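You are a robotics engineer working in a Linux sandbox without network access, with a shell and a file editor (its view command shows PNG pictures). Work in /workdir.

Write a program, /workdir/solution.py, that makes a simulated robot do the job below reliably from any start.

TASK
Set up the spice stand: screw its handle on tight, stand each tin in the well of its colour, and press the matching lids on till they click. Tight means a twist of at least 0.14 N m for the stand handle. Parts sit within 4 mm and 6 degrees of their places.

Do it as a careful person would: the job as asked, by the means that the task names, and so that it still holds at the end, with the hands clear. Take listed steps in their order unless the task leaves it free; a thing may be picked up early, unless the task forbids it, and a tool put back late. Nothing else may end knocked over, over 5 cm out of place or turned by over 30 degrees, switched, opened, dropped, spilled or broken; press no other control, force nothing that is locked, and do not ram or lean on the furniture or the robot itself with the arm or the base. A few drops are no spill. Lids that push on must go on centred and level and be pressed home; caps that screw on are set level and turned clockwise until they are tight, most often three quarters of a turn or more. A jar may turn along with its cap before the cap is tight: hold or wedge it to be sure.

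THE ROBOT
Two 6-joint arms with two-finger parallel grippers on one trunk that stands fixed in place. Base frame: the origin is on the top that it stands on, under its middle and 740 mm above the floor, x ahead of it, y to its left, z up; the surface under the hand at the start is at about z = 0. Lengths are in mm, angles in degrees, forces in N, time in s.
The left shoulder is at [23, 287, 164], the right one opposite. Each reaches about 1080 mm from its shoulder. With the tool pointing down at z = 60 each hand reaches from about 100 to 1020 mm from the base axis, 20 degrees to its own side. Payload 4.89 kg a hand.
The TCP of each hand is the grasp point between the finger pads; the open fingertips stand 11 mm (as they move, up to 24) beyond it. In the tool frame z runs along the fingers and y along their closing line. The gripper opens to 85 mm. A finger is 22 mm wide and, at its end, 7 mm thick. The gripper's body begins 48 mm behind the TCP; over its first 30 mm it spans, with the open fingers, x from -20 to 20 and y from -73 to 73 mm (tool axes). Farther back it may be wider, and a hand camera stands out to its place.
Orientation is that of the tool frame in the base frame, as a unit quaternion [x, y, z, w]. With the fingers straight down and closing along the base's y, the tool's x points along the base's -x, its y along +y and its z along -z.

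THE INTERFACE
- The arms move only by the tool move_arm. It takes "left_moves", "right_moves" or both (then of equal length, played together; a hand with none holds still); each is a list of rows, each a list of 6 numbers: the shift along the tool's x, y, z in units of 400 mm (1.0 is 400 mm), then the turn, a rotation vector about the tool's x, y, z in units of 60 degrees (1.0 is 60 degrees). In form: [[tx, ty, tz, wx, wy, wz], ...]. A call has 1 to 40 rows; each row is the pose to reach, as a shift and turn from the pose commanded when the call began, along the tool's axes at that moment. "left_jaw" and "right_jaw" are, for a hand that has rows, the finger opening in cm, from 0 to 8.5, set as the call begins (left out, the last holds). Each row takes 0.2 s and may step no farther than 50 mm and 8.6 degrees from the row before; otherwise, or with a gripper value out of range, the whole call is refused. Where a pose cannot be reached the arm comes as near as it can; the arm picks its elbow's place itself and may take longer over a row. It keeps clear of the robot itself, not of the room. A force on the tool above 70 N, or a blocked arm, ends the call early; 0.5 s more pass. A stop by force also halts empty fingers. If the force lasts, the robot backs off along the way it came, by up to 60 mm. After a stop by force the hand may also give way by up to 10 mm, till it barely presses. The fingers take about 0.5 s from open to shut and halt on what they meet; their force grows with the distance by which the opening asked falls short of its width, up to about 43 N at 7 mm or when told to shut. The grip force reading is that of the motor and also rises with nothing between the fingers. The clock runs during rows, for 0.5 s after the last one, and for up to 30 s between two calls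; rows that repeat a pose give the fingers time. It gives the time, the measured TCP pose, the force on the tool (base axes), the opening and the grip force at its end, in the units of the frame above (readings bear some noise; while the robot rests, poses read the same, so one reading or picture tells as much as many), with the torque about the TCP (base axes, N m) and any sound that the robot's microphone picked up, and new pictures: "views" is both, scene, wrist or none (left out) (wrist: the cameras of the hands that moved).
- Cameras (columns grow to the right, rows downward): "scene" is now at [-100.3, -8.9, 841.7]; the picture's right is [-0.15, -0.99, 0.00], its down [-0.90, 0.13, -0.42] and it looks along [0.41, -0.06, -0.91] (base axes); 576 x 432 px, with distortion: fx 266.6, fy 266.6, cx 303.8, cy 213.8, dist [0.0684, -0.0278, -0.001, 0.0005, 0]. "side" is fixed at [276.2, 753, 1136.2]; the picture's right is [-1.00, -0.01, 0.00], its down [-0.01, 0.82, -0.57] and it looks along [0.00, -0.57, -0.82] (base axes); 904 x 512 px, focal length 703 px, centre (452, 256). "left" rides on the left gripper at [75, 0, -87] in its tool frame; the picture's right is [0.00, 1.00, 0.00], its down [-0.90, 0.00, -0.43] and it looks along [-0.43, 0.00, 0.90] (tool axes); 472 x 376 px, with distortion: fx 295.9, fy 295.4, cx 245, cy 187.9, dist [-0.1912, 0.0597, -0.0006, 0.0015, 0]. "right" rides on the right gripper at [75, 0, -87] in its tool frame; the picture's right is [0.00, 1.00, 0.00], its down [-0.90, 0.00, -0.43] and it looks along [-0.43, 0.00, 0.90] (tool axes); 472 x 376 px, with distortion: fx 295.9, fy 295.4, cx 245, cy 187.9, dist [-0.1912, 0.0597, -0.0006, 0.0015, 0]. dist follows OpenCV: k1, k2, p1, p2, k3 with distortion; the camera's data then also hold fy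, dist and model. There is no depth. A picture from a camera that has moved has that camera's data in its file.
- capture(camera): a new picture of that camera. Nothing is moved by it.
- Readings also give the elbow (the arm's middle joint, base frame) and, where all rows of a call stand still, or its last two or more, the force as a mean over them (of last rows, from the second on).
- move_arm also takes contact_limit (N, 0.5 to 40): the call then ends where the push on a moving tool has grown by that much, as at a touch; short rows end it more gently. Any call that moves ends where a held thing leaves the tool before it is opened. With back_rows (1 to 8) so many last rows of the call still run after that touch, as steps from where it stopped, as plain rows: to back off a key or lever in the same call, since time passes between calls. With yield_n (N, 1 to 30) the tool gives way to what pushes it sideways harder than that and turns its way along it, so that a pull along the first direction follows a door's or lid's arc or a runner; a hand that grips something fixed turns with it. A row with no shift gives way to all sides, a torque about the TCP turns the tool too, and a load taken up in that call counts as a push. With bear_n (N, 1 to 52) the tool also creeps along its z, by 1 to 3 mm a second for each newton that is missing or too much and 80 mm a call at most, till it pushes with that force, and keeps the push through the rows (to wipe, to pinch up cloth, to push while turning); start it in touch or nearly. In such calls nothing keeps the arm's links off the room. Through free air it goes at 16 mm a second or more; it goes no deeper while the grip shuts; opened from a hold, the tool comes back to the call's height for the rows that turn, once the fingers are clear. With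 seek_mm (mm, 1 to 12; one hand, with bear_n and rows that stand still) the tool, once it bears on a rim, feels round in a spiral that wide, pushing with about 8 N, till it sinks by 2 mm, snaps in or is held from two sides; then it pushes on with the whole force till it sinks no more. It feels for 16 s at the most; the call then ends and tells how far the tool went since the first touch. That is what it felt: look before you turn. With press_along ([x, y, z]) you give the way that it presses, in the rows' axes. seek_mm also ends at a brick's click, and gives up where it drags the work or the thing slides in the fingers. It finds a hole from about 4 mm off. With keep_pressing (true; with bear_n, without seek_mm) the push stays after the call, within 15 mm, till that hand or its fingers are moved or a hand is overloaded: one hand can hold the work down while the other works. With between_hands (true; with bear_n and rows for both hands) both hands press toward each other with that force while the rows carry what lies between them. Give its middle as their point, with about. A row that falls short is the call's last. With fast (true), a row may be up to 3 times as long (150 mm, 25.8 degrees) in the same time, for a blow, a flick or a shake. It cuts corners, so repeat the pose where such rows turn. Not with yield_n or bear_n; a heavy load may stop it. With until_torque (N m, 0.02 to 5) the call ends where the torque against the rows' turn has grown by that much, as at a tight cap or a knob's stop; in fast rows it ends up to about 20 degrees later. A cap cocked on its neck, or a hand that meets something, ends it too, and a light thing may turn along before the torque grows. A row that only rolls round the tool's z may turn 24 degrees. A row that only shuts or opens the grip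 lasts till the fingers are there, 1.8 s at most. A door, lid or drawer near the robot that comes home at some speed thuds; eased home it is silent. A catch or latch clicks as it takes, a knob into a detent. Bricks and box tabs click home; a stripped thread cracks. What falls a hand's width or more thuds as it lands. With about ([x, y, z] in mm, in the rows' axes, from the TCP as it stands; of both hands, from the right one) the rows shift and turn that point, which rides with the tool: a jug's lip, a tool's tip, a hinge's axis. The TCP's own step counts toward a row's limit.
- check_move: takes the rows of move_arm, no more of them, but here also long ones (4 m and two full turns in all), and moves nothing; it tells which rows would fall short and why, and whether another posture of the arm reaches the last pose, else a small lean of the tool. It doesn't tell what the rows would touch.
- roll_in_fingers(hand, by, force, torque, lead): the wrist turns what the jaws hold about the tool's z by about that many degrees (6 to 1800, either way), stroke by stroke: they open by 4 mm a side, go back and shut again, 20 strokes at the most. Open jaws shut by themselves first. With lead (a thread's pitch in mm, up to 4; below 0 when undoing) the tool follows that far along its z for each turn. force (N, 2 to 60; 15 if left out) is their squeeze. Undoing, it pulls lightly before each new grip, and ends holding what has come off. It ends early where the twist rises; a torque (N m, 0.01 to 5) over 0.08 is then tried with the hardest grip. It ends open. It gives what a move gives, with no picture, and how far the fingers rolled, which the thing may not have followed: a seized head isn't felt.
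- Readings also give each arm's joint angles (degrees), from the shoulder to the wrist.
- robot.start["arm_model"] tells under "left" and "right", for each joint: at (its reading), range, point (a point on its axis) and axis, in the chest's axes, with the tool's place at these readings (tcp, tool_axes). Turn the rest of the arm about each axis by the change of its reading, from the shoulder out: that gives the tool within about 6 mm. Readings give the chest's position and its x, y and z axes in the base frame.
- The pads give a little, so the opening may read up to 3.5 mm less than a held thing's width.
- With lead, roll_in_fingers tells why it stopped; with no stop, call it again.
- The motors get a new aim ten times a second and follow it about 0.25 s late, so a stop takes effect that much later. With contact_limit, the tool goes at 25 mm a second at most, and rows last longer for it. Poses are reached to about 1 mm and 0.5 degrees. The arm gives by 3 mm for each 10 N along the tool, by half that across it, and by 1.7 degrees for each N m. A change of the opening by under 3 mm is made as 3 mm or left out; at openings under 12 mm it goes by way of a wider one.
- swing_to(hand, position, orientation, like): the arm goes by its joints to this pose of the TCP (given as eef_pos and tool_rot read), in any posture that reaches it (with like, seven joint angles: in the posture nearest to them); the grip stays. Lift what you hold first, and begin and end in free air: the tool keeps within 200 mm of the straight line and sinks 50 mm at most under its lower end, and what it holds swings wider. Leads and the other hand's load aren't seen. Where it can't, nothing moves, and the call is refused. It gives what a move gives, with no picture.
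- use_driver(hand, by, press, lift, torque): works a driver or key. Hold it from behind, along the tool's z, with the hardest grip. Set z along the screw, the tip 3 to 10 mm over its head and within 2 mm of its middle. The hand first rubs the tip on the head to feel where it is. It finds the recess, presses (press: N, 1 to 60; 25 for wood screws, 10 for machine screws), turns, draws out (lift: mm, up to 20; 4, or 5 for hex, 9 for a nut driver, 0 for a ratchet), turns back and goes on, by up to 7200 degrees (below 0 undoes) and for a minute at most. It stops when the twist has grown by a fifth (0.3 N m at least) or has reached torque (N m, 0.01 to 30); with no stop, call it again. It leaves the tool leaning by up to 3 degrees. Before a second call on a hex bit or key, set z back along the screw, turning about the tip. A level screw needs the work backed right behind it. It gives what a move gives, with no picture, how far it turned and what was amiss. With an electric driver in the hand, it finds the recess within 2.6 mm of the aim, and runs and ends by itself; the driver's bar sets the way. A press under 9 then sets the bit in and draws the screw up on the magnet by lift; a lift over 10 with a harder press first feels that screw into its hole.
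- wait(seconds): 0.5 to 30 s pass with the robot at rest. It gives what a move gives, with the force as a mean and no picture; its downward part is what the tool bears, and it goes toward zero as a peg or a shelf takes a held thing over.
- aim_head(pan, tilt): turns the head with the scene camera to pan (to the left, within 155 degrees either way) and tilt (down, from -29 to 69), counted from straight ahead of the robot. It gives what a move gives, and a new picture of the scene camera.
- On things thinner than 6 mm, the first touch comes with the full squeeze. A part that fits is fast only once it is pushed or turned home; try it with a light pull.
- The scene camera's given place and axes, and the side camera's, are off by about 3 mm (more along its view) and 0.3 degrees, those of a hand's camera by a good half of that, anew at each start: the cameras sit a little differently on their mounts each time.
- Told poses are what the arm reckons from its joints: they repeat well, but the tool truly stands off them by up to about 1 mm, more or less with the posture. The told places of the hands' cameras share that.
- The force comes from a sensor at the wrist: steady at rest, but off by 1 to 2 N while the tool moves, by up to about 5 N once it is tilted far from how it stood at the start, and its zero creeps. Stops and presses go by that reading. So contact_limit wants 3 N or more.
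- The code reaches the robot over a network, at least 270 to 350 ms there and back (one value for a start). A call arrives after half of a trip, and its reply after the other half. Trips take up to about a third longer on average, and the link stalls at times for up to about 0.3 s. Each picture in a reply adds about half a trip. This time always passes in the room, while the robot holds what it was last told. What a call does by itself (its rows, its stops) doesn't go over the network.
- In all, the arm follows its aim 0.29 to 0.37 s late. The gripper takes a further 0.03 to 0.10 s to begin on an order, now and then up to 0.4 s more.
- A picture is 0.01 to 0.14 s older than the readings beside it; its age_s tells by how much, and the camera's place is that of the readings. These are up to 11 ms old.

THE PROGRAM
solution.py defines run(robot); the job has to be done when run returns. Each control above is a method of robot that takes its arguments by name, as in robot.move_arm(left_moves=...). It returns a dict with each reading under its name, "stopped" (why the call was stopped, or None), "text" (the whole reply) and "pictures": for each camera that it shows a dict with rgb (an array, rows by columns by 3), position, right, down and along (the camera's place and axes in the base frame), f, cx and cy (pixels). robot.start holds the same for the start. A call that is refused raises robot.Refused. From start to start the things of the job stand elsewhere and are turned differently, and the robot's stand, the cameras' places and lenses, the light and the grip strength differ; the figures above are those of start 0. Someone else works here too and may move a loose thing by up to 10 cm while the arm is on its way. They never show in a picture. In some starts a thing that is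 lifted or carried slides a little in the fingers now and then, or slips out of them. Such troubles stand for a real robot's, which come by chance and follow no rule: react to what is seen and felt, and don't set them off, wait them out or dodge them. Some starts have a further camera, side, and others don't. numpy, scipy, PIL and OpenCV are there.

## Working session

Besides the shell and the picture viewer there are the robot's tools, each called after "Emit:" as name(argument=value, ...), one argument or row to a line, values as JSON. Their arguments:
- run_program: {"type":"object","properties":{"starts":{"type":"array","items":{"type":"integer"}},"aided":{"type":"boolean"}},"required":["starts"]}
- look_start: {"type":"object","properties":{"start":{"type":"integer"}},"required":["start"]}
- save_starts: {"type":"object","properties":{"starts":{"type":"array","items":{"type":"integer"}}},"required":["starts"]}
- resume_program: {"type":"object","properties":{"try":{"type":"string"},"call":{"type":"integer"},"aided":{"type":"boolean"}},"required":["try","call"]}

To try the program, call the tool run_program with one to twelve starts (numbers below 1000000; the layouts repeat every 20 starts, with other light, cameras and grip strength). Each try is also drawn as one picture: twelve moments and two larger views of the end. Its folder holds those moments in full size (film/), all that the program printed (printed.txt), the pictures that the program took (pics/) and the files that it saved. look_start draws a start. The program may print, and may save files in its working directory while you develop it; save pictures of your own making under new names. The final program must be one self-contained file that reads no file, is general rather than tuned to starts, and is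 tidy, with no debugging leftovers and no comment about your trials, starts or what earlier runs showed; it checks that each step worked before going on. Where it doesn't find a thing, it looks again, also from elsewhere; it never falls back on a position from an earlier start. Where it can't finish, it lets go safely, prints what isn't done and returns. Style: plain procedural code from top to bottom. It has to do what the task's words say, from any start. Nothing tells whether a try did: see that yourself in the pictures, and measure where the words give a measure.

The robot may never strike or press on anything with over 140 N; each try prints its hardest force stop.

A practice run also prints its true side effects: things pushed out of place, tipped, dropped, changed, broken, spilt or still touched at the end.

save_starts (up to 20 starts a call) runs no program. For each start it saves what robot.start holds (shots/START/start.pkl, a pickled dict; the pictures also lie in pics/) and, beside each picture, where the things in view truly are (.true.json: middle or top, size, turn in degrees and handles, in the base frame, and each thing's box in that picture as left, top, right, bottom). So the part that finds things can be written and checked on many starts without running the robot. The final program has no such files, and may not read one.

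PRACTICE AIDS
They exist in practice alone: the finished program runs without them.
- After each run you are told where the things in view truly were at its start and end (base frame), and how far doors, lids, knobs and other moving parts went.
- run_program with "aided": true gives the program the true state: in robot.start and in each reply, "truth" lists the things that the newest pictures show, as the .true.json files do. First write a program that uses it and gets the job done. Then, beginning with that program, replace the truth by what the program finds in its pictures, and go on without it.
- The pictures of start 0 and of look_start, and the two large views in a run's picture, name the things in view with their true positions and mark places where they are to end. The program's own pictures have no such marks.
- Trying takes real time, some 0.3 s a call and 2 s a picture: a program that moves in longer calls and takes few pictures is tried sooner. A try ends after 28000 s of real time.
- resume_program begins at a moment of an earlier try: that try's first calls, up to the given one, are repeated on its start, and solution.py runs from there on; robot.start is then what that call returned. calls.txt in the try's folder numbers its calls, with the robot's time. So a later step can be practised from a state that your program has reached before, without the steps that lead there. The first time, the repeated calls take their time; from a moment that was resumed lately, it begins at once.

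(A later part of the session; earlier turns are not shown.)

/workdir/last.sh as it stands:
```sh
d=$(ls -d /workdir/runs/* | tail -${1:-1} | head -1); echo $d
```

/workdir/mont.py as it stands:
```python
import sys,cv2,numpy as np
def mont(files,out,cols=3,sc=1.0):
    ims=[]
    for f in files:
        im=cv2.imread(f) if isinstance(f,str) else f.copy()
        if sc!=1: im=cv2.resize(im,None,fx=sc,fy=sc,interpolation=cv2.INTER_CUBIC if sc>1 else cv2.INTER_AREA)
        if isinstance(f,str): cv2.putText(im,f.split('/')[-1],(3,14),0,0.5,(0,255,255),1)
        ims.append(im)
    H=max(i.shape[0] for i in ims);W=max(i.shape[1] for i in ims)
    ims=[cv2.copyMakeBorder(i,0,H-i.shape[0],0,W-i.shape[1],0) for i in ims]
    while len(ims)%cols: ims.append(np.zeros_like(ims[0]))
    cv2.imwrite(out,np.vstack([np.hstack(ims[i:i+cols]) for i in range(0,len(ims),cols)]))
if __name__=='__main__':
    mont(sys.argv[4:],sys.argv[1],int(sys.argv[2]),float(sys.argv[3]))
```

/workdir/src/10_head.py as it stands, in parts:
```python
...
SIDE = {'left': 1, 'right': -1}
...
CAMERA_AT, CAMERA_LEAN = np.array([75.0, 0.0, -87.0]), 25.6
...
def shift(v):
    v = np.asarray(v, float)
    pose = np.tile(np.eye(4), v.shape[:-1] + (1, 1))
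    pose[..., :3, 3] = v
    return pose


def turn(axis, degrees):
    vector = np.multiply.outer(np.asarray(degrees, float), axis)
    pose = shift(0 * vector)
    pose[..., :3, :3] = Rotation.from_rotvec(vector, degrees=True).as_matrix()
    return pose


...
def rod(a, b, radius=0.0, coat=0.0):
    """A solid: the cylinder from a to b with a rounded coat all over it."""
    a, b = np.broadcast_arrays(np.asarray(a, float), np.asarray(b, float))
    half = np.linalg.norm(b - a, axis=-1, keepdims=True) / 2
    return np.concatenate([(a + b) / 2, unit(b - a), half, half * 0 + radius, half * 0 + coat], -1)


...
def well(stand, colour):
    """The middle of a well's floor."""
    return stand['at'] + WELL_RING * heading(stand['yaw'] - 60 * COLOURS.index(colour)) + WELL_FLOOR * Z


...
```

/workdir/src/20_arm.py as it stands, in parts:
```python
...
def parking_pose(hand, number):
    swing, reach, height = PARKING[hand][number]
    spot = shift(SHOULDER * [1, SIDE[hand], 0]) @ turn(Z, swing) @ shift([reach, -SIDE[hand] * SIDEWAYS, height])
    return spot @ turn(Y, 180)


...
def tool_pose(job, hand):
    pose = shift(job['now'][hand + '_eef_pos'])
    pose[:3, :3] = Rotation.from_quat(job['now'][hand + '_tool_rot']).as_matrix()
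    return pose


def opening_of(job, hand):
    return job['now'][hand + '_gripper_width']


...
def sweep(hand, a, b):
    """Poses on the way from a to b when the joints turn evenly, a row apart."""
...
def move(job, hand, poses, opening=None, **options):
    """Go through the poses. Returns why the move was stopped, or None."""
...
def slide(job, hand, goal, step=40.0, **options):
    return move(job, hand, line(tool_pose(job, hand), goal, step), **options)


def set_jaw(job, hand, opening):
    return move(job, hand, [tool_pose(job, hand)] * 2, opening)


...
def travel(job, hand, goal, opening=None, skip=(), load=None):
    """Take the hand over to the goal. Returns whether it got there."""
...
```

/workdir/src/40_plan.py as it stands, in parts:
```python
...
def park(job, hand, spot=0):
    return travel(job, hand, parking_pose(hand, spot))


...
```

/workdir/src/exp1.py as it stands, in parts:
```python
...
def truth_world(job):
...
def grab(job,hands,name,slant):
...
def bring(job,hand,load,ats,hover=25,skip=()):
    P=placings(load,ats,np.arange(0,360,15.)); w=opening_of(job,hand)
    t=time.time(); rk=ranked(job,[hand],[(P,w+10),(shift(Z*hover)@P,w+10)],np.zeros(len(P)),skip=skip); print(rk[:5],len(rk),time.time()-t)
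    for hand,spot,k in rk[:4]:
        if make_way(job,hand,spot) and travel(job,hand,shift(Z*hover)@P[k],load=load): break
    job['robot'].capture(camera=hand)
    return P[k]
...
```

```bash
cd /workdir; d=$(bash last.sh); grep -v "^left\|^right\|^chest" $d/printed.txt | cut -c1-600
```

```text
roll t 72.5 pos [289.9, -36.1, 128.5] F [-0.2, -0.7, 0.4] M [0.08, -0.06, 0.0] w 42.5 0.1 stop None {'fingers rolled': 240.0, 'strokes': 3} [('spice stand', [290.0, -36.0, 30.0], -91.0, 0), ('stand handle', [290.0, -36.0, 86.0], 18.0, 0)]
t: 72.5
head pan, tilt: [-8.4, 65.3]
fingers rolled: 240.0
strokes: 3
roll t 99.8 pos [289.2, -36.3, 127.3] F [-0.3, 0.0, -0.1] M [-0.02, -0.06, 0.01] w 42.5 0.0 stop None {'fingers rolled': 240.0, 'strokes': 3} [('spice stand', [290.0, -36.0, 30.0], -91.0, 0), ('stand handle', [290.0, -36.0, 85.0], 138.0, 0)]
roll t 119.3 pos [289.4, -36.0, 126.3] F [-0.2, -0.1, 0.3] M [0.0, -0.05, -0.01] w 42.5 0.2 stop None {'fingers rolled': 240.0, 'strokes': 3} [('spice stand', [290.0, -36.0, 30.0], -91.0, 0), ('stand handle', [290.0, -36.0, 84.0], -101.0, 0)]
roll t 138.9 pos [289.0, -36.3, 125.2] F [-0.1, -1.1, 0.2] M [0.14, -0.01, 0.01] w 42.5 0.0 stop None {'fingers rolled': 240.0, 'strokes': 3} [('spice stand', [289.0, -37.0, 30.0], -91.0, 0), ('stand handle', [289.0, -37.0, 83.0], 19.0, 0)]
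roll t 163.2 pos [288.9, -36.2, 124.8] F [-0.4, -0.4, -0.4] M [0.03, -0.08, -0.01] w 42.7 0.1 stop the twist at the wrist rose to the torque asked for {'fingers rolled': 141.0, 'strokes': 3} [('spice stand', [289.0, -37.0, 30.0], -91.0, 0), ('stand handle', [289.0, -37.0, 83.0], -115.0, 0)]
.1]
head pan, tilt: [-8.4, 65.3]
fingers rolled: 141.0
strokes: 3
stopped: the twist at the wrist rose to the torque asked for
```

```bash
cd /workdir; tail -3 runs/006_start0/calls.txt; cat > src/run.py <<'EOF'
def run(robot):
    job={'robot':robot,'now':robot.start}
    h='right'
    set_jaw(job,h,0)
    def tq():
        m=[]
        for i in range(4):
            job['now']=robot.wait(seconds=0.5); m.append(job['now'][h+'_moment'][2])
        T={t['name']:(t['centre'],t['yaw']) for t in job['now']['truth']}
        print('yaw',round(np.degrees(np.arctan2(*tool_pose(job,h)[1::-1,0])),1),m,round(np.mean(m),3),job['now'][h+'_mean force'],T.get('stand handle'),T.get('spice stand'))
    tq()
    for k in range(14):
        s=move(job,h,[tool_pose(job,h)@turn(Z,3)]*2)
        if s or 'sound' in job['now']['text']: print(job['now']['text'][-200:])
        tq()
EOF
cat src/10_head.py src/20_arm.py src/40_plan.py src/exp1.py src/run.py > solution.py
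```

```text
43 138.9 s roll_in_fingers
44 163.2 s roll_in_fingers
45 163.6 s capture
```

Emit:
resume_program(
  try="006_start0",
  call=45,
  aided=true,
)

```text
start 0: the program ran to its end; ended at 263 s after 75 calls; force stops 0; side effects: tins handle is still touched; picture: runs/007_start0/film.png
truly, at the start (base frame, mm): spice stand middle [290.0, -36.0, 30.0], turned -91.0 degrees; yellow spice tin middle [426.0, 317.0, 32.0], turned -115.0 degrees; red spice tin middle [296.0, 299.0, 36.0], turned -108.0 degrees; green spice tin middle [376.0, 215.0, 36.0], turned -50.0 degrees; white spice tin middle [119.0, 196.0, 23.0], turned 96.0 degrees; black spice tin middle [393.0, 115.0, 36.0], turned -119.0 degrees; purple spice tin middle [313.0, 131.0, 36.0], turned -91.0 degrees; yellow tin lid middle [382.0, -390.0, 17.0], turned -73.0 degrees; red tin lid middle [468.0, -341.0, 14.0], turned 44.0 degrees; green tin lid middle [337.0, -205.0, 17.0], turned 13.0 degrees; white tin lid middle [431.0, -219.0, 17.0], turned 98.0 degrees; black tin lid middle [226.0, -292.0, 17.0], turned 31.0 degrees; purple tin lid middle [309.0, -296.0, 17.0], turned 89.0 degrees; stand handle middle [249.0, -416.0, 21.0], turned -156.0 degrees; spice stand leaflet middle [581.0, -29.0, 133.0], turned -91.0 degrees; white prep board middle [311.0, -49.0, 5.0], turned -91.0 degrees
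truly, at the end (base frame, mm): spice stand middle [289.0, -36.0, 30.0], turned -93.0 degrees; yellow spice tin middle [426.0, 318.0, 31.0], turned -115.0 degrees; red spice tin middle [296.0, 299.0, 36.0], turned -108.0 degrees; green spice tin middle [377.0, 215.0, 36.0], turned -50.0 degrees; white spice tin middle [119.0, 196.0, 23.0], turned 96.0 degrees; black spice tin middle [393.0, 115.0, 36.0], turned -119.0 degrees; purple spice tin middle [313.0, 131.0, 36.0], turned -91.0 degrees; yellow tin lid middle [382.0, -390.0, 17.0], turned -73.0 degrees; red tin lid middle [469.0, -340.0, 14.0], turned 44.0 degrees; green tin lid middle [336.0, -205.0, 17.0], turned 13.0 degrees; white tin lid middle [431.0, -219.0, 17.0], turned 98.0 degrees; black tin lid middle [226.0, -292.0, 17.0], turned 31.0 degrees; purple tin lid middle [309.0, -296.0, 17.0], turned 89.0 degrees; stand handle middle [289.0, -36.0, 83.0], turned -128.0 degrees; white prep board middle [311.0, -49.0, 5.0], turned -91.0 degrees; spice stand leaflet middle [581.0, -29.0, 133.0], turned -91.0 degrees
yaw -155.8 [-0.06, -0.08, -0.1, -0.11] -0.088 [-0.44, -0.79, 0.64] ([289.0, -37.0, 83.0], -115.0) ([289.0, -37.0, 30.0], -91.0)
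yaw -158.3 [0.18, 0.13, 0.12, 0.12] 0.138 [0.21, -0.95, -0.17] ([289.0, -37.0, 83.0], -116.0) ([289.0, -37.0, 30.0], -91.0)
yaw -161.4 [0.21, 0.12, 0.14, 0.08] 0.137 [0.55, -0.51, 0.03] ([289.0, -37.0, 83.0], -118.0) ([289.0, -37.0, 30.0], -91.0)
yaw -164.2 [0.22, 0.18, 0.22, 0.21] 0.208 [-0.09, -0.9, 0.05] ([289.0, -37.0, 83.0], -121.0) ([289.0, -37.0, 30.0], -91.0)
yaw -167.4 [0.18, 0.14, 0.12, 0.1] 0.135 [-0.21, -0.3, 0.11] ([289.0, -37.0, 83.0], -124.0) ([289.0, -37.0, 30.0], -91.0)
yaw -170.4 [0.33, 0.24, 0.25, 0.21] 0.258 [-0.26, -0.78, -0.06] ([289.0, -37.0, 83.0], -126.0) ([289.0, -37.0, 30.0], -91.0)
yaw -172.7 [0.5, 0.6, 0.42, 0.46] 0.495 [-0.66, -1.37, -0.21] ([289.0, -37.0, 83.0], -126.0) ([289.0, -37.0, 30.0], -91.0)
yaw -175.6 [0.57, 0.59, 0.61, 0.48] 0.562 [-1.09, -0.53, 0.12] ([289.0, -36.0, 83.0], -126.0) ([289.0, -36.0, 30.0], -92.0)
yaw -179.0 [0.5, 0.58, 0.52, 0.43] 0.508 [-0.22, -0.73, -0.02] ([289.0, -36.0, 83.0], -127.0) ([289.0, -36.0, 30.0], -93.0)
yaw 178.1 [0.59, 0.59, 0.36, 0.37] 0.478 [-0.63, -0.57, 0.07] ([289.0, -36.0, 83.0], -127.0) ([289.0, -36.0, 30.0], -93.0)
yaw 175.0 [0.38, 0.28, 0.4, 0.26] 0.33 [-0.65, -0.72, -0.17] ([289.0, -36.0, 83.0], -128.0) ([289.0, -36.0, 30.0], -93.0)
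yaw 171.9 [0.32, 0.3, 0.27, 0.25] 0.285 [-0.59, -0.99, -0.09] ([289.0, -36.0, 83.0], -128.0) ([289.0, -36.0, 30.0], -93.0)
yaw 168.8 [0.3, 0.36, 0.25, 0.17] 0.27 [-0.02, -0.63, -0.15] ([289.0, -36.0, 83.0], -128.0) ([289.0, -36.0, 30.0], -93.0)
yaw 165.9 [0.32, 0.33, 0.23, 0.16] 0.26 [-0.52, -0.54, 0.12] ([289.0, -36.0, 83.0], -128.0) ([289.0, -36.0, 30.0], -93.0)
yaw 162.8 [0.18, 0.15, 0.14, 0.11] 0.145 [-0.53, -0.37, -0.03] ([289.0, -36.0, 83.0], -128.0) ([289.0, -36.0, 30.0], -93.0)
```

```bash
cd /workdir; cat > src/run.py <<'EOF'
def run(robot):
    job={'robot':robot,'now':robot.start,'parts':{},'clutter':[rod((288,-614,0),(288,-614,70),110)],'stand':None}
    job['now']=robot.wait(seconds=0.5)
    slide(job,'right',shift(70*Z)@tool_pose(job,'right'))
    job['now']['truth']=robot.capture(camera='scene')['truth']
    truth_world(job)
    job['parts']['handle']={'kind':'handle','at':job['stand']['at']+26.5*Z,'axis':Z}
    def s2(h,tag,*n):
        r=job['now']; print(tag,r[h+'_eef_pos'],'F',r.get(h+'_mean force',r[h+'_wrist_force']),r[h+'_gripper_width'],(r['stopped'] or '')[:30],{k:v for k,v in r.items() if not k.startswith(('left','right','chest','head','stopped')) and k not in('t','text','truth','pictures')},[(t['centre'],t['tilt']) for t in r.get('truth',[]) if t['name'] in n])
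    for col in ('purple','green'):
        hand,load=grab(job,['left'],col+' tin',0)
        P=bring(job,hand,load,[well(job['stand'],col)],hover=35)
        s=slide(job,hand,shift(-6*Z)@P,contact_limit=5); s2(hand,'tin down',col+' spice tin')
        set_jaw(job,hand,56); slide(job,hand,shift(80*Z)@tool_pose(job,hand),views='wrist'); s2(hand,'tin free',col+' spice tin')
        t=[t for t in job['now']['truth'] if t['name']==col+' spice tin'][0]
        job['parts'][col+' tin']={'kind':'tin','at':np.array(t['centre'])-26*Z,'axis':Z}
        hand,load=grab(job,['right'],col+' lid',0)
        top=np.array(t['centre'])+26*Z
        P=bring(job,hand,load,[top+np.array([0,0,0] if col=='purple' else [1.5,1.5,0])],hover=20,skip=[col+' tin'])
        for k in range(2,-22,-2):
            move(job,hand,[shift(k*Z)@P]*3); s2(hand,'lid %d'%k,col+' tin lid',col+' spice tin')
            if job['now'][hand+'_wrist_force'][2]>35: break
        set_jaw(job,hand,62); slide(job,hand,shift(80*Z)@tool_pose(job,hand),views='wrist'); s2(hand,'lid free',col+' tin lid',col+' spice tin')
        job['parts'][col+' lid']={'kind':'lid','at':top-10*Z,'axis':Z}
EOF
cat src/10_head.py src/20_arm.py src/40_plan.py src/exp1.py src/run.py > solution.py
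```

```text
(no output)
```

Emit:
resume_program(
  try="006_start0",
  call=45,
  aided=true,
)

```text
start 0: the program ran to its end; ended at 302 s after 93 calls; force stops 0; side effects: none; picture: runs/008_start0/film.png
truly, at the start (base frame, mm): spice stand middle [290.0, -36.0, 30.0], turned -91.0 degrees; yellow spice tin middle [426.0, 317.0, 32.0], turned -115.0 degrees; red spice tin middle [296.0, 299.0, 36.0], turned -108.0 degrees; green spice tin middle [376.0, 215.0, 36.0], turned -50.0 degrees; white spice tin middle [119.0, 196.0, 23.0], turned 96.0 degrees; black spice tin middle [393.0, 115.0, 36.0], turned -119.0 degrees; purple spice tin middle [313.0, 131.0, 36.0], turned -91.0 degrees; yellow tin lid middle [382.0, -390.0, 17.0], turned -73.0 degrees; red tin lid middle [468.0, -341.0, 14.0], turned 44.0 degrees; green tin lid middle [337.0, -205.0, 17.0], turned 13.0 degrees; white tin lid middle [431.0, -219.0, 17.0], turned 98.0 degrees; black tin lid middle [226.0, -292.0, 17.0], turned 31.0 degrees; purple tin lid middle [309.0, -296.0, 17.0], turned 89.0 degrees; stand handle middle [249.0, -416.0, 21.0], turned -156.0 degrees; spice stand leaflet middle [581.0, -29.0, 133.0], turned -91.0 degrees; white prep board middle [311.0, -49.0, 5.0], turned -91.0 degrees
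truly, at the end (base frame, mm): spice stand middle [289.0, -37.0, 30.0], turned -91.0 degrees; yellow spice tin middle [426.0, 318.0, 32.0], turned -115.0 degrees; red spice tin middle [296.0, 299.0, 36.0], turned -108.0 degrees; green spice tin middle [352.0, -1.0, 48.0], turned -44.0 degrees; white spice tin middle [119.0, 196.0, 23.0], turned 96.0 degrees; black spice tin middle [393.0, 115.0, 36.0], turned -119.0 degrees; purple spice tin middle [226.0, -72.0, 48.0], turned -75.0 degrees; yellow tin lid middle [382.0, -390.0, 17.0], turned -73.0 degrees; red tin lid middle [468.0, -341.0, 14.0], turned 44.0 degrees; green tin lid middle [355.0, 0.0, 75.0], turned 33.0 degrees; white tin lid middle [431.0, -219.0, 17.0], turned 98.0 degrees; black tin lid middle [226.0, -292.0, 17.0], turned 31.0 degrees; purple tin lid middle [226.0, -72.0, 70.0], turned 134.0 degrees; stand handle middle [289.0, -37.0, 83.0], turned -115.0 degrees; white prep board middle [311.0, -49.0, 5.0], turned -91.0 degrees; spice stand leaflet middle [581.0, -29.0, 133.0], turned -91.0 degrees
ft', 0, np.int64(11)), ('left', 0, np.int64(2)), ('left', 0, np.int64(12))] 48 0.0289309024810791
tin down [351.3, -2.1, 71.8] F [1.1, 0.9, 1.0] 45.1 stopped in row 2 (left hand):  {} [([353.0, -2.0, 48.0], 0)]
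tin free [351.9, -1.2, 152.3] F [0.6, -0.2, -0.2] 55.9  {} [([353.0, -1.0, 48.0], 0)]
green lid [('right', 0, np.int64(1)), ('right', 0, np.int64(0)), ('right', 0, np.int64(2)), ('right', 0, np.int64(23)), ('right', 0, np.int64(3))] 23 0.019539356231689453
down t 271.5 pos [337.1, -204.8, 33.5] F [-0.8, 0.0, 0.2] M [-0.03, -0.14, 0.01] w 67.2 0.2 stop None {} []
shut t 274.2 pos [337.0, -204.8, 33.4] F [-0.6, -0.1, -0.3] M [-0.01, -0.11, 0.0] w 50.9 42.4 stop None {} []
lift t 275.6 pos [337.1, -205.0, 103.3] F [-0.4, -0.1, 0.0] M [0.0, -0.07, -0.01] w 50.9 42.0 stop None {} [('green tin lid', [337.0, -205.0, 87.0], 12.0, 0), ('stand handle', [289.0, -37.0, 83.0], -115.0, 0)]
[('right', 0, np.int64(20)), ('right', 0, np.int64(21)), ('right', 0, np.int64(19)), ('right', 0, np.int64(22)), ('right', 0, np.int64(18))] 15 0.010862112045288086
lid 2 [354.6, 0.4, 99.5] F [-0.36, -0.33, -0.14] 50.9  {} [([353.0, -1.0, 48.0], 0), ([354.0, 0.0, 83.0], 1)]
lid 0 [354.6, 0.2, 97.6] F [-0.67, 0.27, -0.09] 50.9  {} [([353.0, -1.0, 48.0], 0), ([354.0, 0.0, 81.0], 0)]
lid -2 [354.5, 0.7, 96.5] F [-1.7, -2.0, 4.79] 50.9  {} [([353.0, -1.0, 48.0], 0), ([354.0, 0.0, 80.0], 1)]
lid -4 [354.5, 0.7, 94.7] F [-0.39, -0.99, 6.59] 50.9  {} [([353.0, -1.0, 48.0], 0), ([354.0, 0.0, 78.0], 5)]
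lid -6 [354.9, 0.9, 94.3] F [-0.5, -2.4, 14.08] 50.9  {} [([353.0, -1.0, 48.0], 0), ([355.0, 1.0, 78.0], 6)]
lid -8 [355.1, 0.9, 90.7] F [-0.71, -0.81, 16.61] 50.9  {} [([353.0, -1.0, 48.0], 0), ([355.0, 1.0, 75.0], 17)]
lid -10 [354.8, 1.3, 90.4] F [-0.44, -1.84, 23.73] 50.9  {} [([353.0, -1.0, 48.0], 0), ([355.0, 1.0, 75.0], 17)]
lid -12 [354.8, 1.5, 86.3] F [0.36, -0.67, 26.42] 50.4  {} [([353.0, -1.0, 48.0], 0), ([355.0, 1.0, 75.0], 17)]
lid -14 [354.7, 1.2, 84.7] F [1.82, 1.35, 27.48] 50.4  {} [([352.0, -1.0, 48.0], 0), ([355.0, 1.0, 75.0], 17)]
lid -16 [354.6, 1.1, 81.1] F [1.17, 0.97, 27.02] 50.4  {} [([352.0, -1.0, 48.0], 0), ([355.0, 1.0, 75.0], 17)]
lid -18 [354.2, 0.8, 80.0] F [0.18, 4.05, 26.77] 50.4  {} [([352.0, -1.0, 48.0], 0), ([355.0, 1.0, 75.0], 17)]
lid -20 [354.2, 0.3, 76.4] F [0.08, 2.11, 26.74] 50.4  {} [([352.0, -1.0, 48.0], 0), ([355.0, 0.0, 75.0], 17)]
lid free [352.0, -1.5, 145.2] F [-0.8, 0.1, -0.3] 61.9  {} [([352.0, -1.0, 48.0], 0), ([355.0, 0.0, 75.0], 17)]
```

```bash
cd /workdir; d=$(bash last.sh); grep -v "^\[\|np.int" $d/printed.txt | cut -c1-200; python3 mont.py v/a.png 4 1 $(ls $d/pics/*.png | grep -v "000_\|scene" | tail -20 | head -12)
```

```text
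down t 177.8 pos [313.1, 130.7, 59.3] F [0.8, 0.4, 0.1] M [-0.04, 0.11, -0.01] w 62.4 0.0 stop None {} []
shut t 180.7 pos [313.2, 130.7, 59.5] F [-0.3, 0.6, 3.0] M [-0.02, 0.03, 0.0] w 45.6 43.4 stop None {} []
lift t 182.1 pos [313.5, 130.8, 128.7] F [0.5, 0.4, -0.4] M [-0.06, 0.08, 0.0] w 45.6 42.8 stop None {} [('purple spice tin', [313.0, 131.0, 105.0], -90.0, 0), ('stand handle', [289.0, -37.0, 83.0], -
tin down [226.3, -72.3, 71.8] F [0.6, 0.6, 1.0] 45.6 stopped in row 2 (left hand):  {} [([226.0, -72.0, 48.0], 0)]
tin free [226.3, -72.9, 151.4] F [0.7, 0.1, -0.4] 56.4  {} [([226.0, -72.0, 48.0], 0)]
down t 205.5 pos [308.8, -295.9, 32.6] F [-0.3, -0.4, -0.4] M [0.02, -0.04, -0.01] w 66.7 0.1 stop None {} []
shut t 208.2 pos [308.8, -295.9, 32.8] F [-0.7, -0.2, 0.1] M [-0.01, -0.09, -0.03] w 50.9 42.9 stop None {} []
lift t 209.8 pos [309.1, -295.9, 102.7] F [-0.3, -0.3, -0.8] M [0.02, -0.08, -0.01] w 50.9 43.0 stop None {} [('purple tin lid', [309.0, -296.0, 87.0], 89.0, 0), ('stand handle', [289.0, -37.0, 83.0],
lid 2 [226.0, -72.5, 99.3] F [-0.26, -0.02, -0.2] 50.9  {} [([226.0, -72.0, 48.0], 0), ([226.0, -73.0, 83.0], 0)]
lid 0 [225.9, -72.0, 96.2] F [-0.47, 0.01, 0.06] 50.9  {} [([226.0, -72.0, 48.0], 0), ([226.0, -72.0, 80.0], 0)]
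lid -2 [226.1, -72.0, 95.3] F [-0.34, -0.1, 0.1] 50.9  {} [([226.0, -72.0, 48.0], 0), ([226.0, -72.0, 79.0], 0)]
lid -4 [225.6, -71.6, 93.1] F [0.31, -0.26, 0.05] 50.9  {} [([226.0, -72.0, 48.0], 0), ([226.0, -72.0, 77.0], 0)]
lid -6 [225.4, -72.6, 90.8] F [0.06, 0.52, 0.45] 50.9  {} [([226.0, -72.0, 48.0], 1), ([226.0, -73.0, 75.0], 0)]
lid -8 [226.0, -71.6, 88.9] F [-0.21, -0.32, -0.04] 50.9  {} [([226.0, -72.0, 48.0], 0), ([226.0, -72.0, 73.0], 0)]
lid -10 [225.7, -72.2, 87.5] F [0.18, 0.73, 2.13] 50.9  {} [([226.0, -72.0, 48.0], 0), ([226.0, -72.0, 71.0], 0)]
lid -12 [225.9, -72.1, 87.4] F [-0.9, -0.93, 8.05] 50.9  {} [([226.0, -72.0, 48.0], 0), ([226.0, -72.0, 71.0], 0)]
lid -14 [226.0, -71.6, 85.9] F [-3.09, -2.61, 19.27] 50.9  {'heard': 'snap'} [([226.0, -72.0, 48.0], 0), ([226.0, -72.0, 70.0], 0)]
lid -16 [226.7, -71.2, 83.9] F [-1.71, -2.55, 28.58] 50.9  {} [([227.0, -72.0, 48.0], 0), ([227.0, -72.0, 70.0], 0)]
lid -18 [226.5, -71.8, 79.1] F [0.73, 1.5, 27.63] 50.9  {} [([226.0, -72.0, 48.0], 0), ([226.0, -72.0, 70.0], 0)]
lid -20 [226.2, -72.1, 77.2] F [0.81, 2.31, 27.28] 50.4  {} [([226.0, -72.0, 48.0], 0), ([226.0, -72.0, 70.0], 0)]
lid free [224.0, -73.6, 146.5] F [-0.7, -0.1, -0.4] 62.4  {} [([226.0, -72.0, 48.0], 0), ([226.0, -72.0, 70.0], 0)]
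down t 247.0 pos [375.6, 215.1, 59.5] F [0.5, 0.1, 0.1] M [-0.02, 0.07, 0.0] w 62.4 0.1 stop None {} []
shut t 249.7 pos [375.6, 215.1, 59.7] F [-0.1, 0.3, 3.0] M [-0.01, 0.08, 0.0] w 45.1 42.8 stop None {} []
lift t 251.1 pos [376.0, 214.7, 129.0] F [0.6, 0.1, -1.2] M [-0.01, 0.1, -0.02] w 45.1 43.0 stop None {} [('green spice tin', [377.0, 215.0, 105.0], -49.0, 0), ('stand handle', [289.0, -37.0, 83.0], -
tin down [351.3, -2.1, 71.8] F [1.1, 0.9, 1.0] 45.1 stopped in row 2 (left hand):  {} [([353.0, -2.0, 48.0], 0)]
tin free [351.9, -1.2, 152.3] F [0.6, -0.2, -0.2] 55.9  {} [([353.0, -1.0, 48.0], 0)]
down t 271.5 pos [337.1, -204.8, 33.5] F [-0.8, 0.0, 0.2] M [-0.03, -0.14, 0.01] w 67.2 0.2 stop None {} []
shut t 274.2 pos [337.0, -204.8, 33.4] F [-0.6, -0.1, -0.3] M [-0.01, -0.11, 0.0] w 50.9 42.4 stop None {} []
lift t 275.6 pos [337.1, -205.0, 103.3] F [-0.4, -0.1, 0.0] M [0.0, -0.07, -0.01] w 50.9 42.0 stop None {} [('green tin lid', [337.0, -205.0, 87.0], 12.0, 0), ('stand handle', [289.0, -37.0, 83.0], -1
lid 2 [354.6, 0.4, 99.5] F [-0.36, -0.33, -0.14] 50.9  {} [([353.0, -1.0, 48.0], 0), ([354.0, 0.0, 83.0], 1)]
lid 0 [354.6, 0.2, 97.6] F [-0.67, 0.27, -0.09] 50.9  {} [([353.0, -1.0, 48.0], 0), ([354.0, 0.0, 81.0], 0)]
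lid -2 [354.5, 0.7, 96.5] F [-1.7, -2.0, 4.79] 50.9  {} [([353.0, -1.0, 48.0], 0), ([354.0, 0.0, 80.0], 1)]
lid -4 [354.5, 0.7, 94.7] F [-0.39, -0.99, 6.59] 50.9  {} [([353.0, -1.0, 48.0], 0), ([354.0, 0.0, 78.0], 5)]
lid -6 [354.9, 0.9, 94.3] F [-0.5, -2.4, 14.08] 50.9  {} [([353.0, -1.0, 48.0], 0), ([355.0, 1.0, 78.0], 6)]
lid -8 [355.1, 0.9, 90.7] F [-0.71, -0.81, 16.61] 50.9  {} [([353.0, -1.0, 48.0], 0), ([355.0, 1.0, 75.0], 17)]
lid -10 [354.8, 1.3, 90.4] F [-0.44, -1.84, 23.73] 50.9  {} [([353.0, -1.0, 48.0], 0), ([355.0, 1.0, 75.0], 17)]
lid -12 [354.8, 1.5, 86.3] F [0.36, -0.67, 26.42] 50.4  {} [([353.0, -1.0, 48.0], 0), ([355.0, 1.0, 75.0], 17)]
lid -14 [354.7, 1.2, 84.7] F [1.82, 1.35, 27.48] 50.4  {} [([352.0, -1.0, 48.0], 0), ([355.0, 1.0, 75.0], 17)]
lid -16 [354.6, 1.1, 81.1] F [1.17, 0.97, 27.02] 50.4  {} [([352.0, -1.0, 48.0], 0), ([355.0, 1.0, 75.0], 17)]
lid -18 [354.2, 0.8, 80.0] F [0.18, 4.05, 26.77] 50.4  {} [([352.0, -1.0, 48.0], 0), ([355.0, 1.0, 75.0], 17)]
lid -20 [354.2, 0.3, 76.4] F [0.08, 2.11, 26.74] 50.4  {} [([352.0, -1.0, 48.0], 0), ([355.0, 0.0, 75.0], 17)]
lid free [352.0, -1.5, 145.2] F [-0.8, 0.1, -0.3] 61.9  {} [([352.0, -1.0, 48.0], 0), ([355.0, 0.0, 75.0], 17)]
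```

View /workdir/v/a.png

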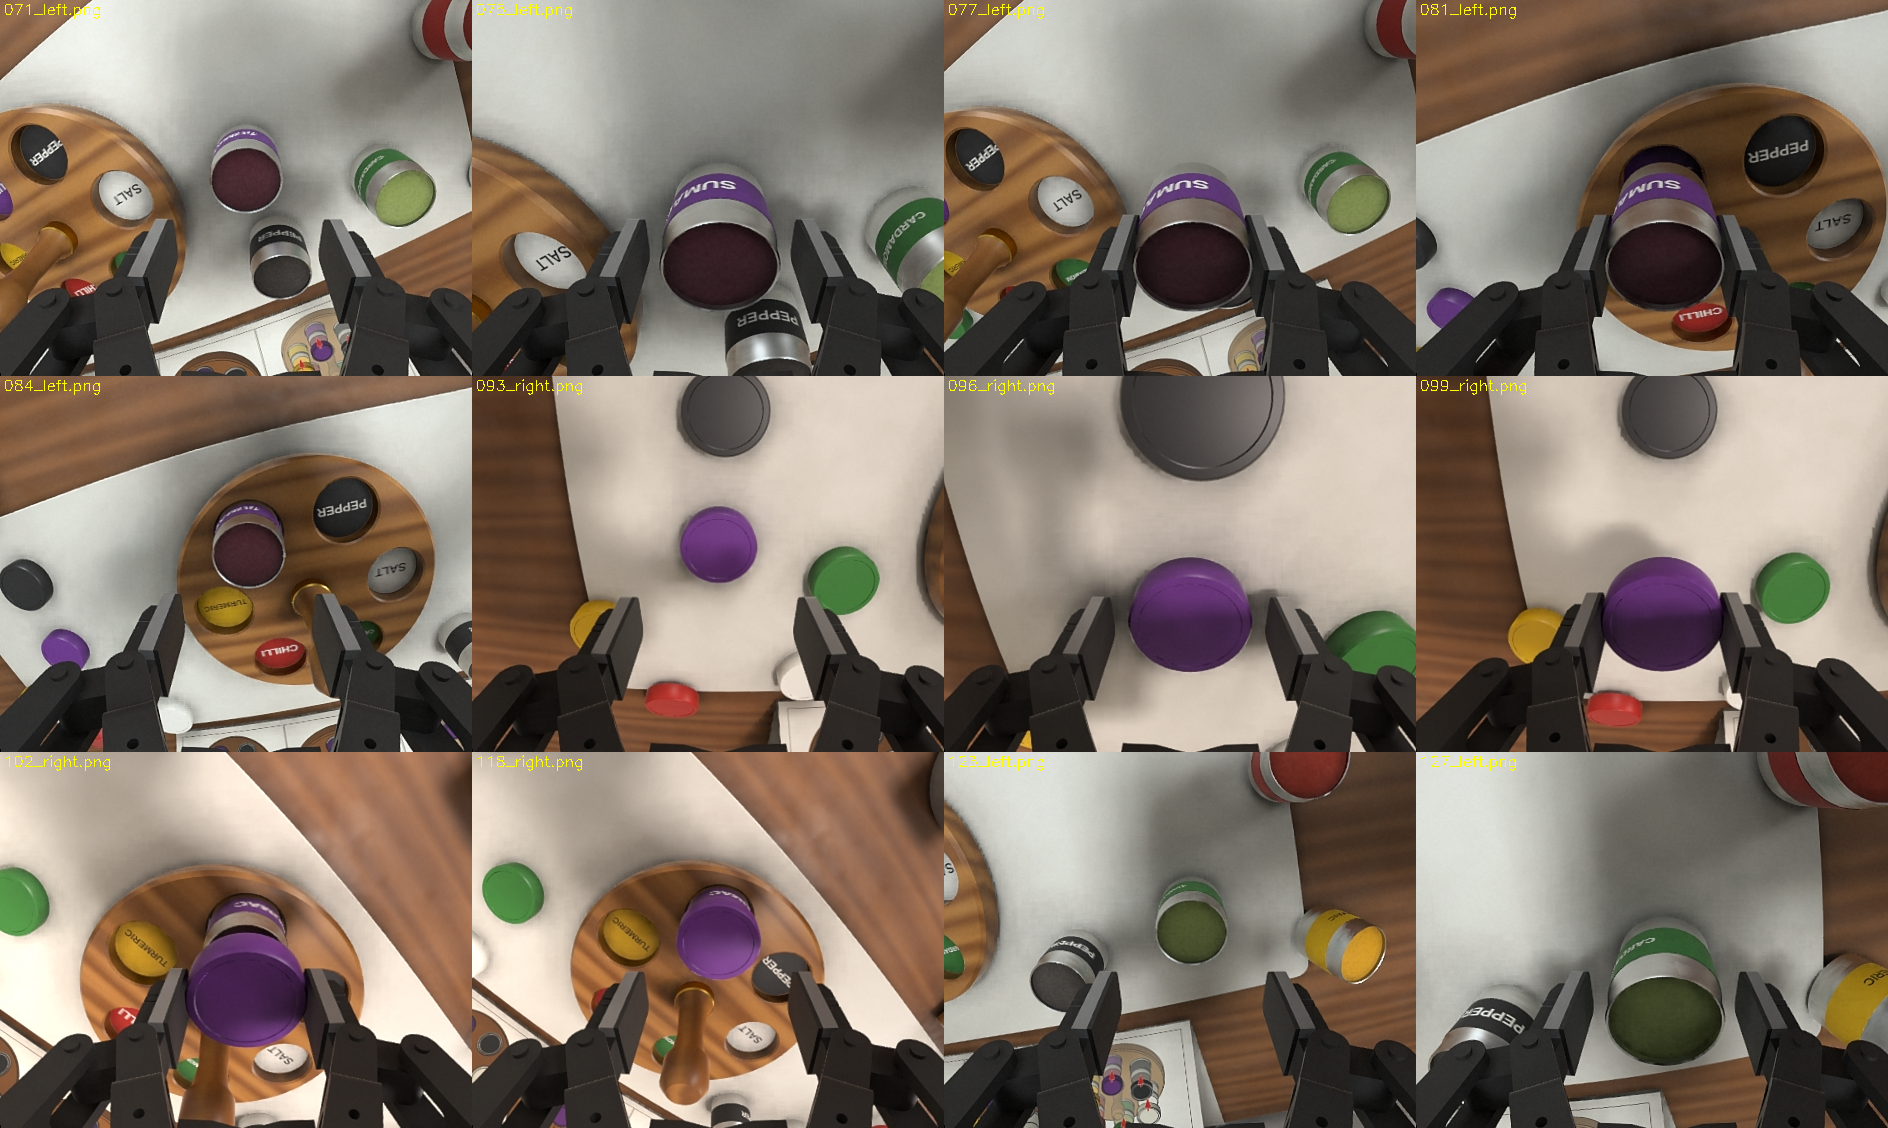

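```bash
cd /workdir; sed -i 's/^STAND_RADIUS, STAND_HEIGHT, STUD_HEIGHT = .*/STAND_RADIUS, STAND_HEIGHT, STUD_HEIGHT = 108.0, 26.0, 40.0/; s/^WELL_RING, WELL_RADIUS, WELL_FLOOR = .*/WELL_RING, WELL_RADIUS, WELL_FLOOR = 72.0, 24.7, 12.0/' src/10_head.py
cat > src/run.py <<'EOF'
import json
def camera_pose(at, yaw, pitch):
    return shift(at) @ turn(Z, yaw) @ turn(Y, 180 + CAMERA_LEAN - pitch) @ shift(-CAMERA_AT)
def run(robot):
    job={'robot':robot,'now':robot.start,'parts':{},'clutter':[],'stand':None,'board':{'at':np.array([340.,0,0]),'yaw':0},'leaflet':{'at':np.array([480.,0,0]),'yaw':0,'half':330}}
    log=[]
    def shot(h):
        r=robot.capture(camera=h); log.append({'hand':h,'pose':tool_pose(job,h).tolist(),'w':opening_of(job,h),'truth':r['truth']})
    for h in SIDE:
        move(job,h,sweep(h,tool_pose(job,h),shift(40*Z)@parking_pose(h,0)))
    for h,s in SIDE.items():
        for at,pitch in (((330,330*s,440),22),((250,290*s,470),0),((300,70*s,450),8)):
            print(travel(job,h,camera_pose(at,0,pitch))); shot(h)
        T={t['name']:t for t in log[-1]['truth']}
        c=np.array(T['spice stand']['centre'])
        for yaw in (-90,0,90):
            print(travel(job,h,shift([c[0],c[1],160])@turn(Z,yaw)@turn(Y,180)@shift([10,0,0]))); shot(h)
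        park(job,h)
    json.dump(log,open('log.json','w'))
EOF
cat src/10_head.py src/20_arm.py src/40_plan.py src/run.py > solution.py
```

```text
(no output)
```

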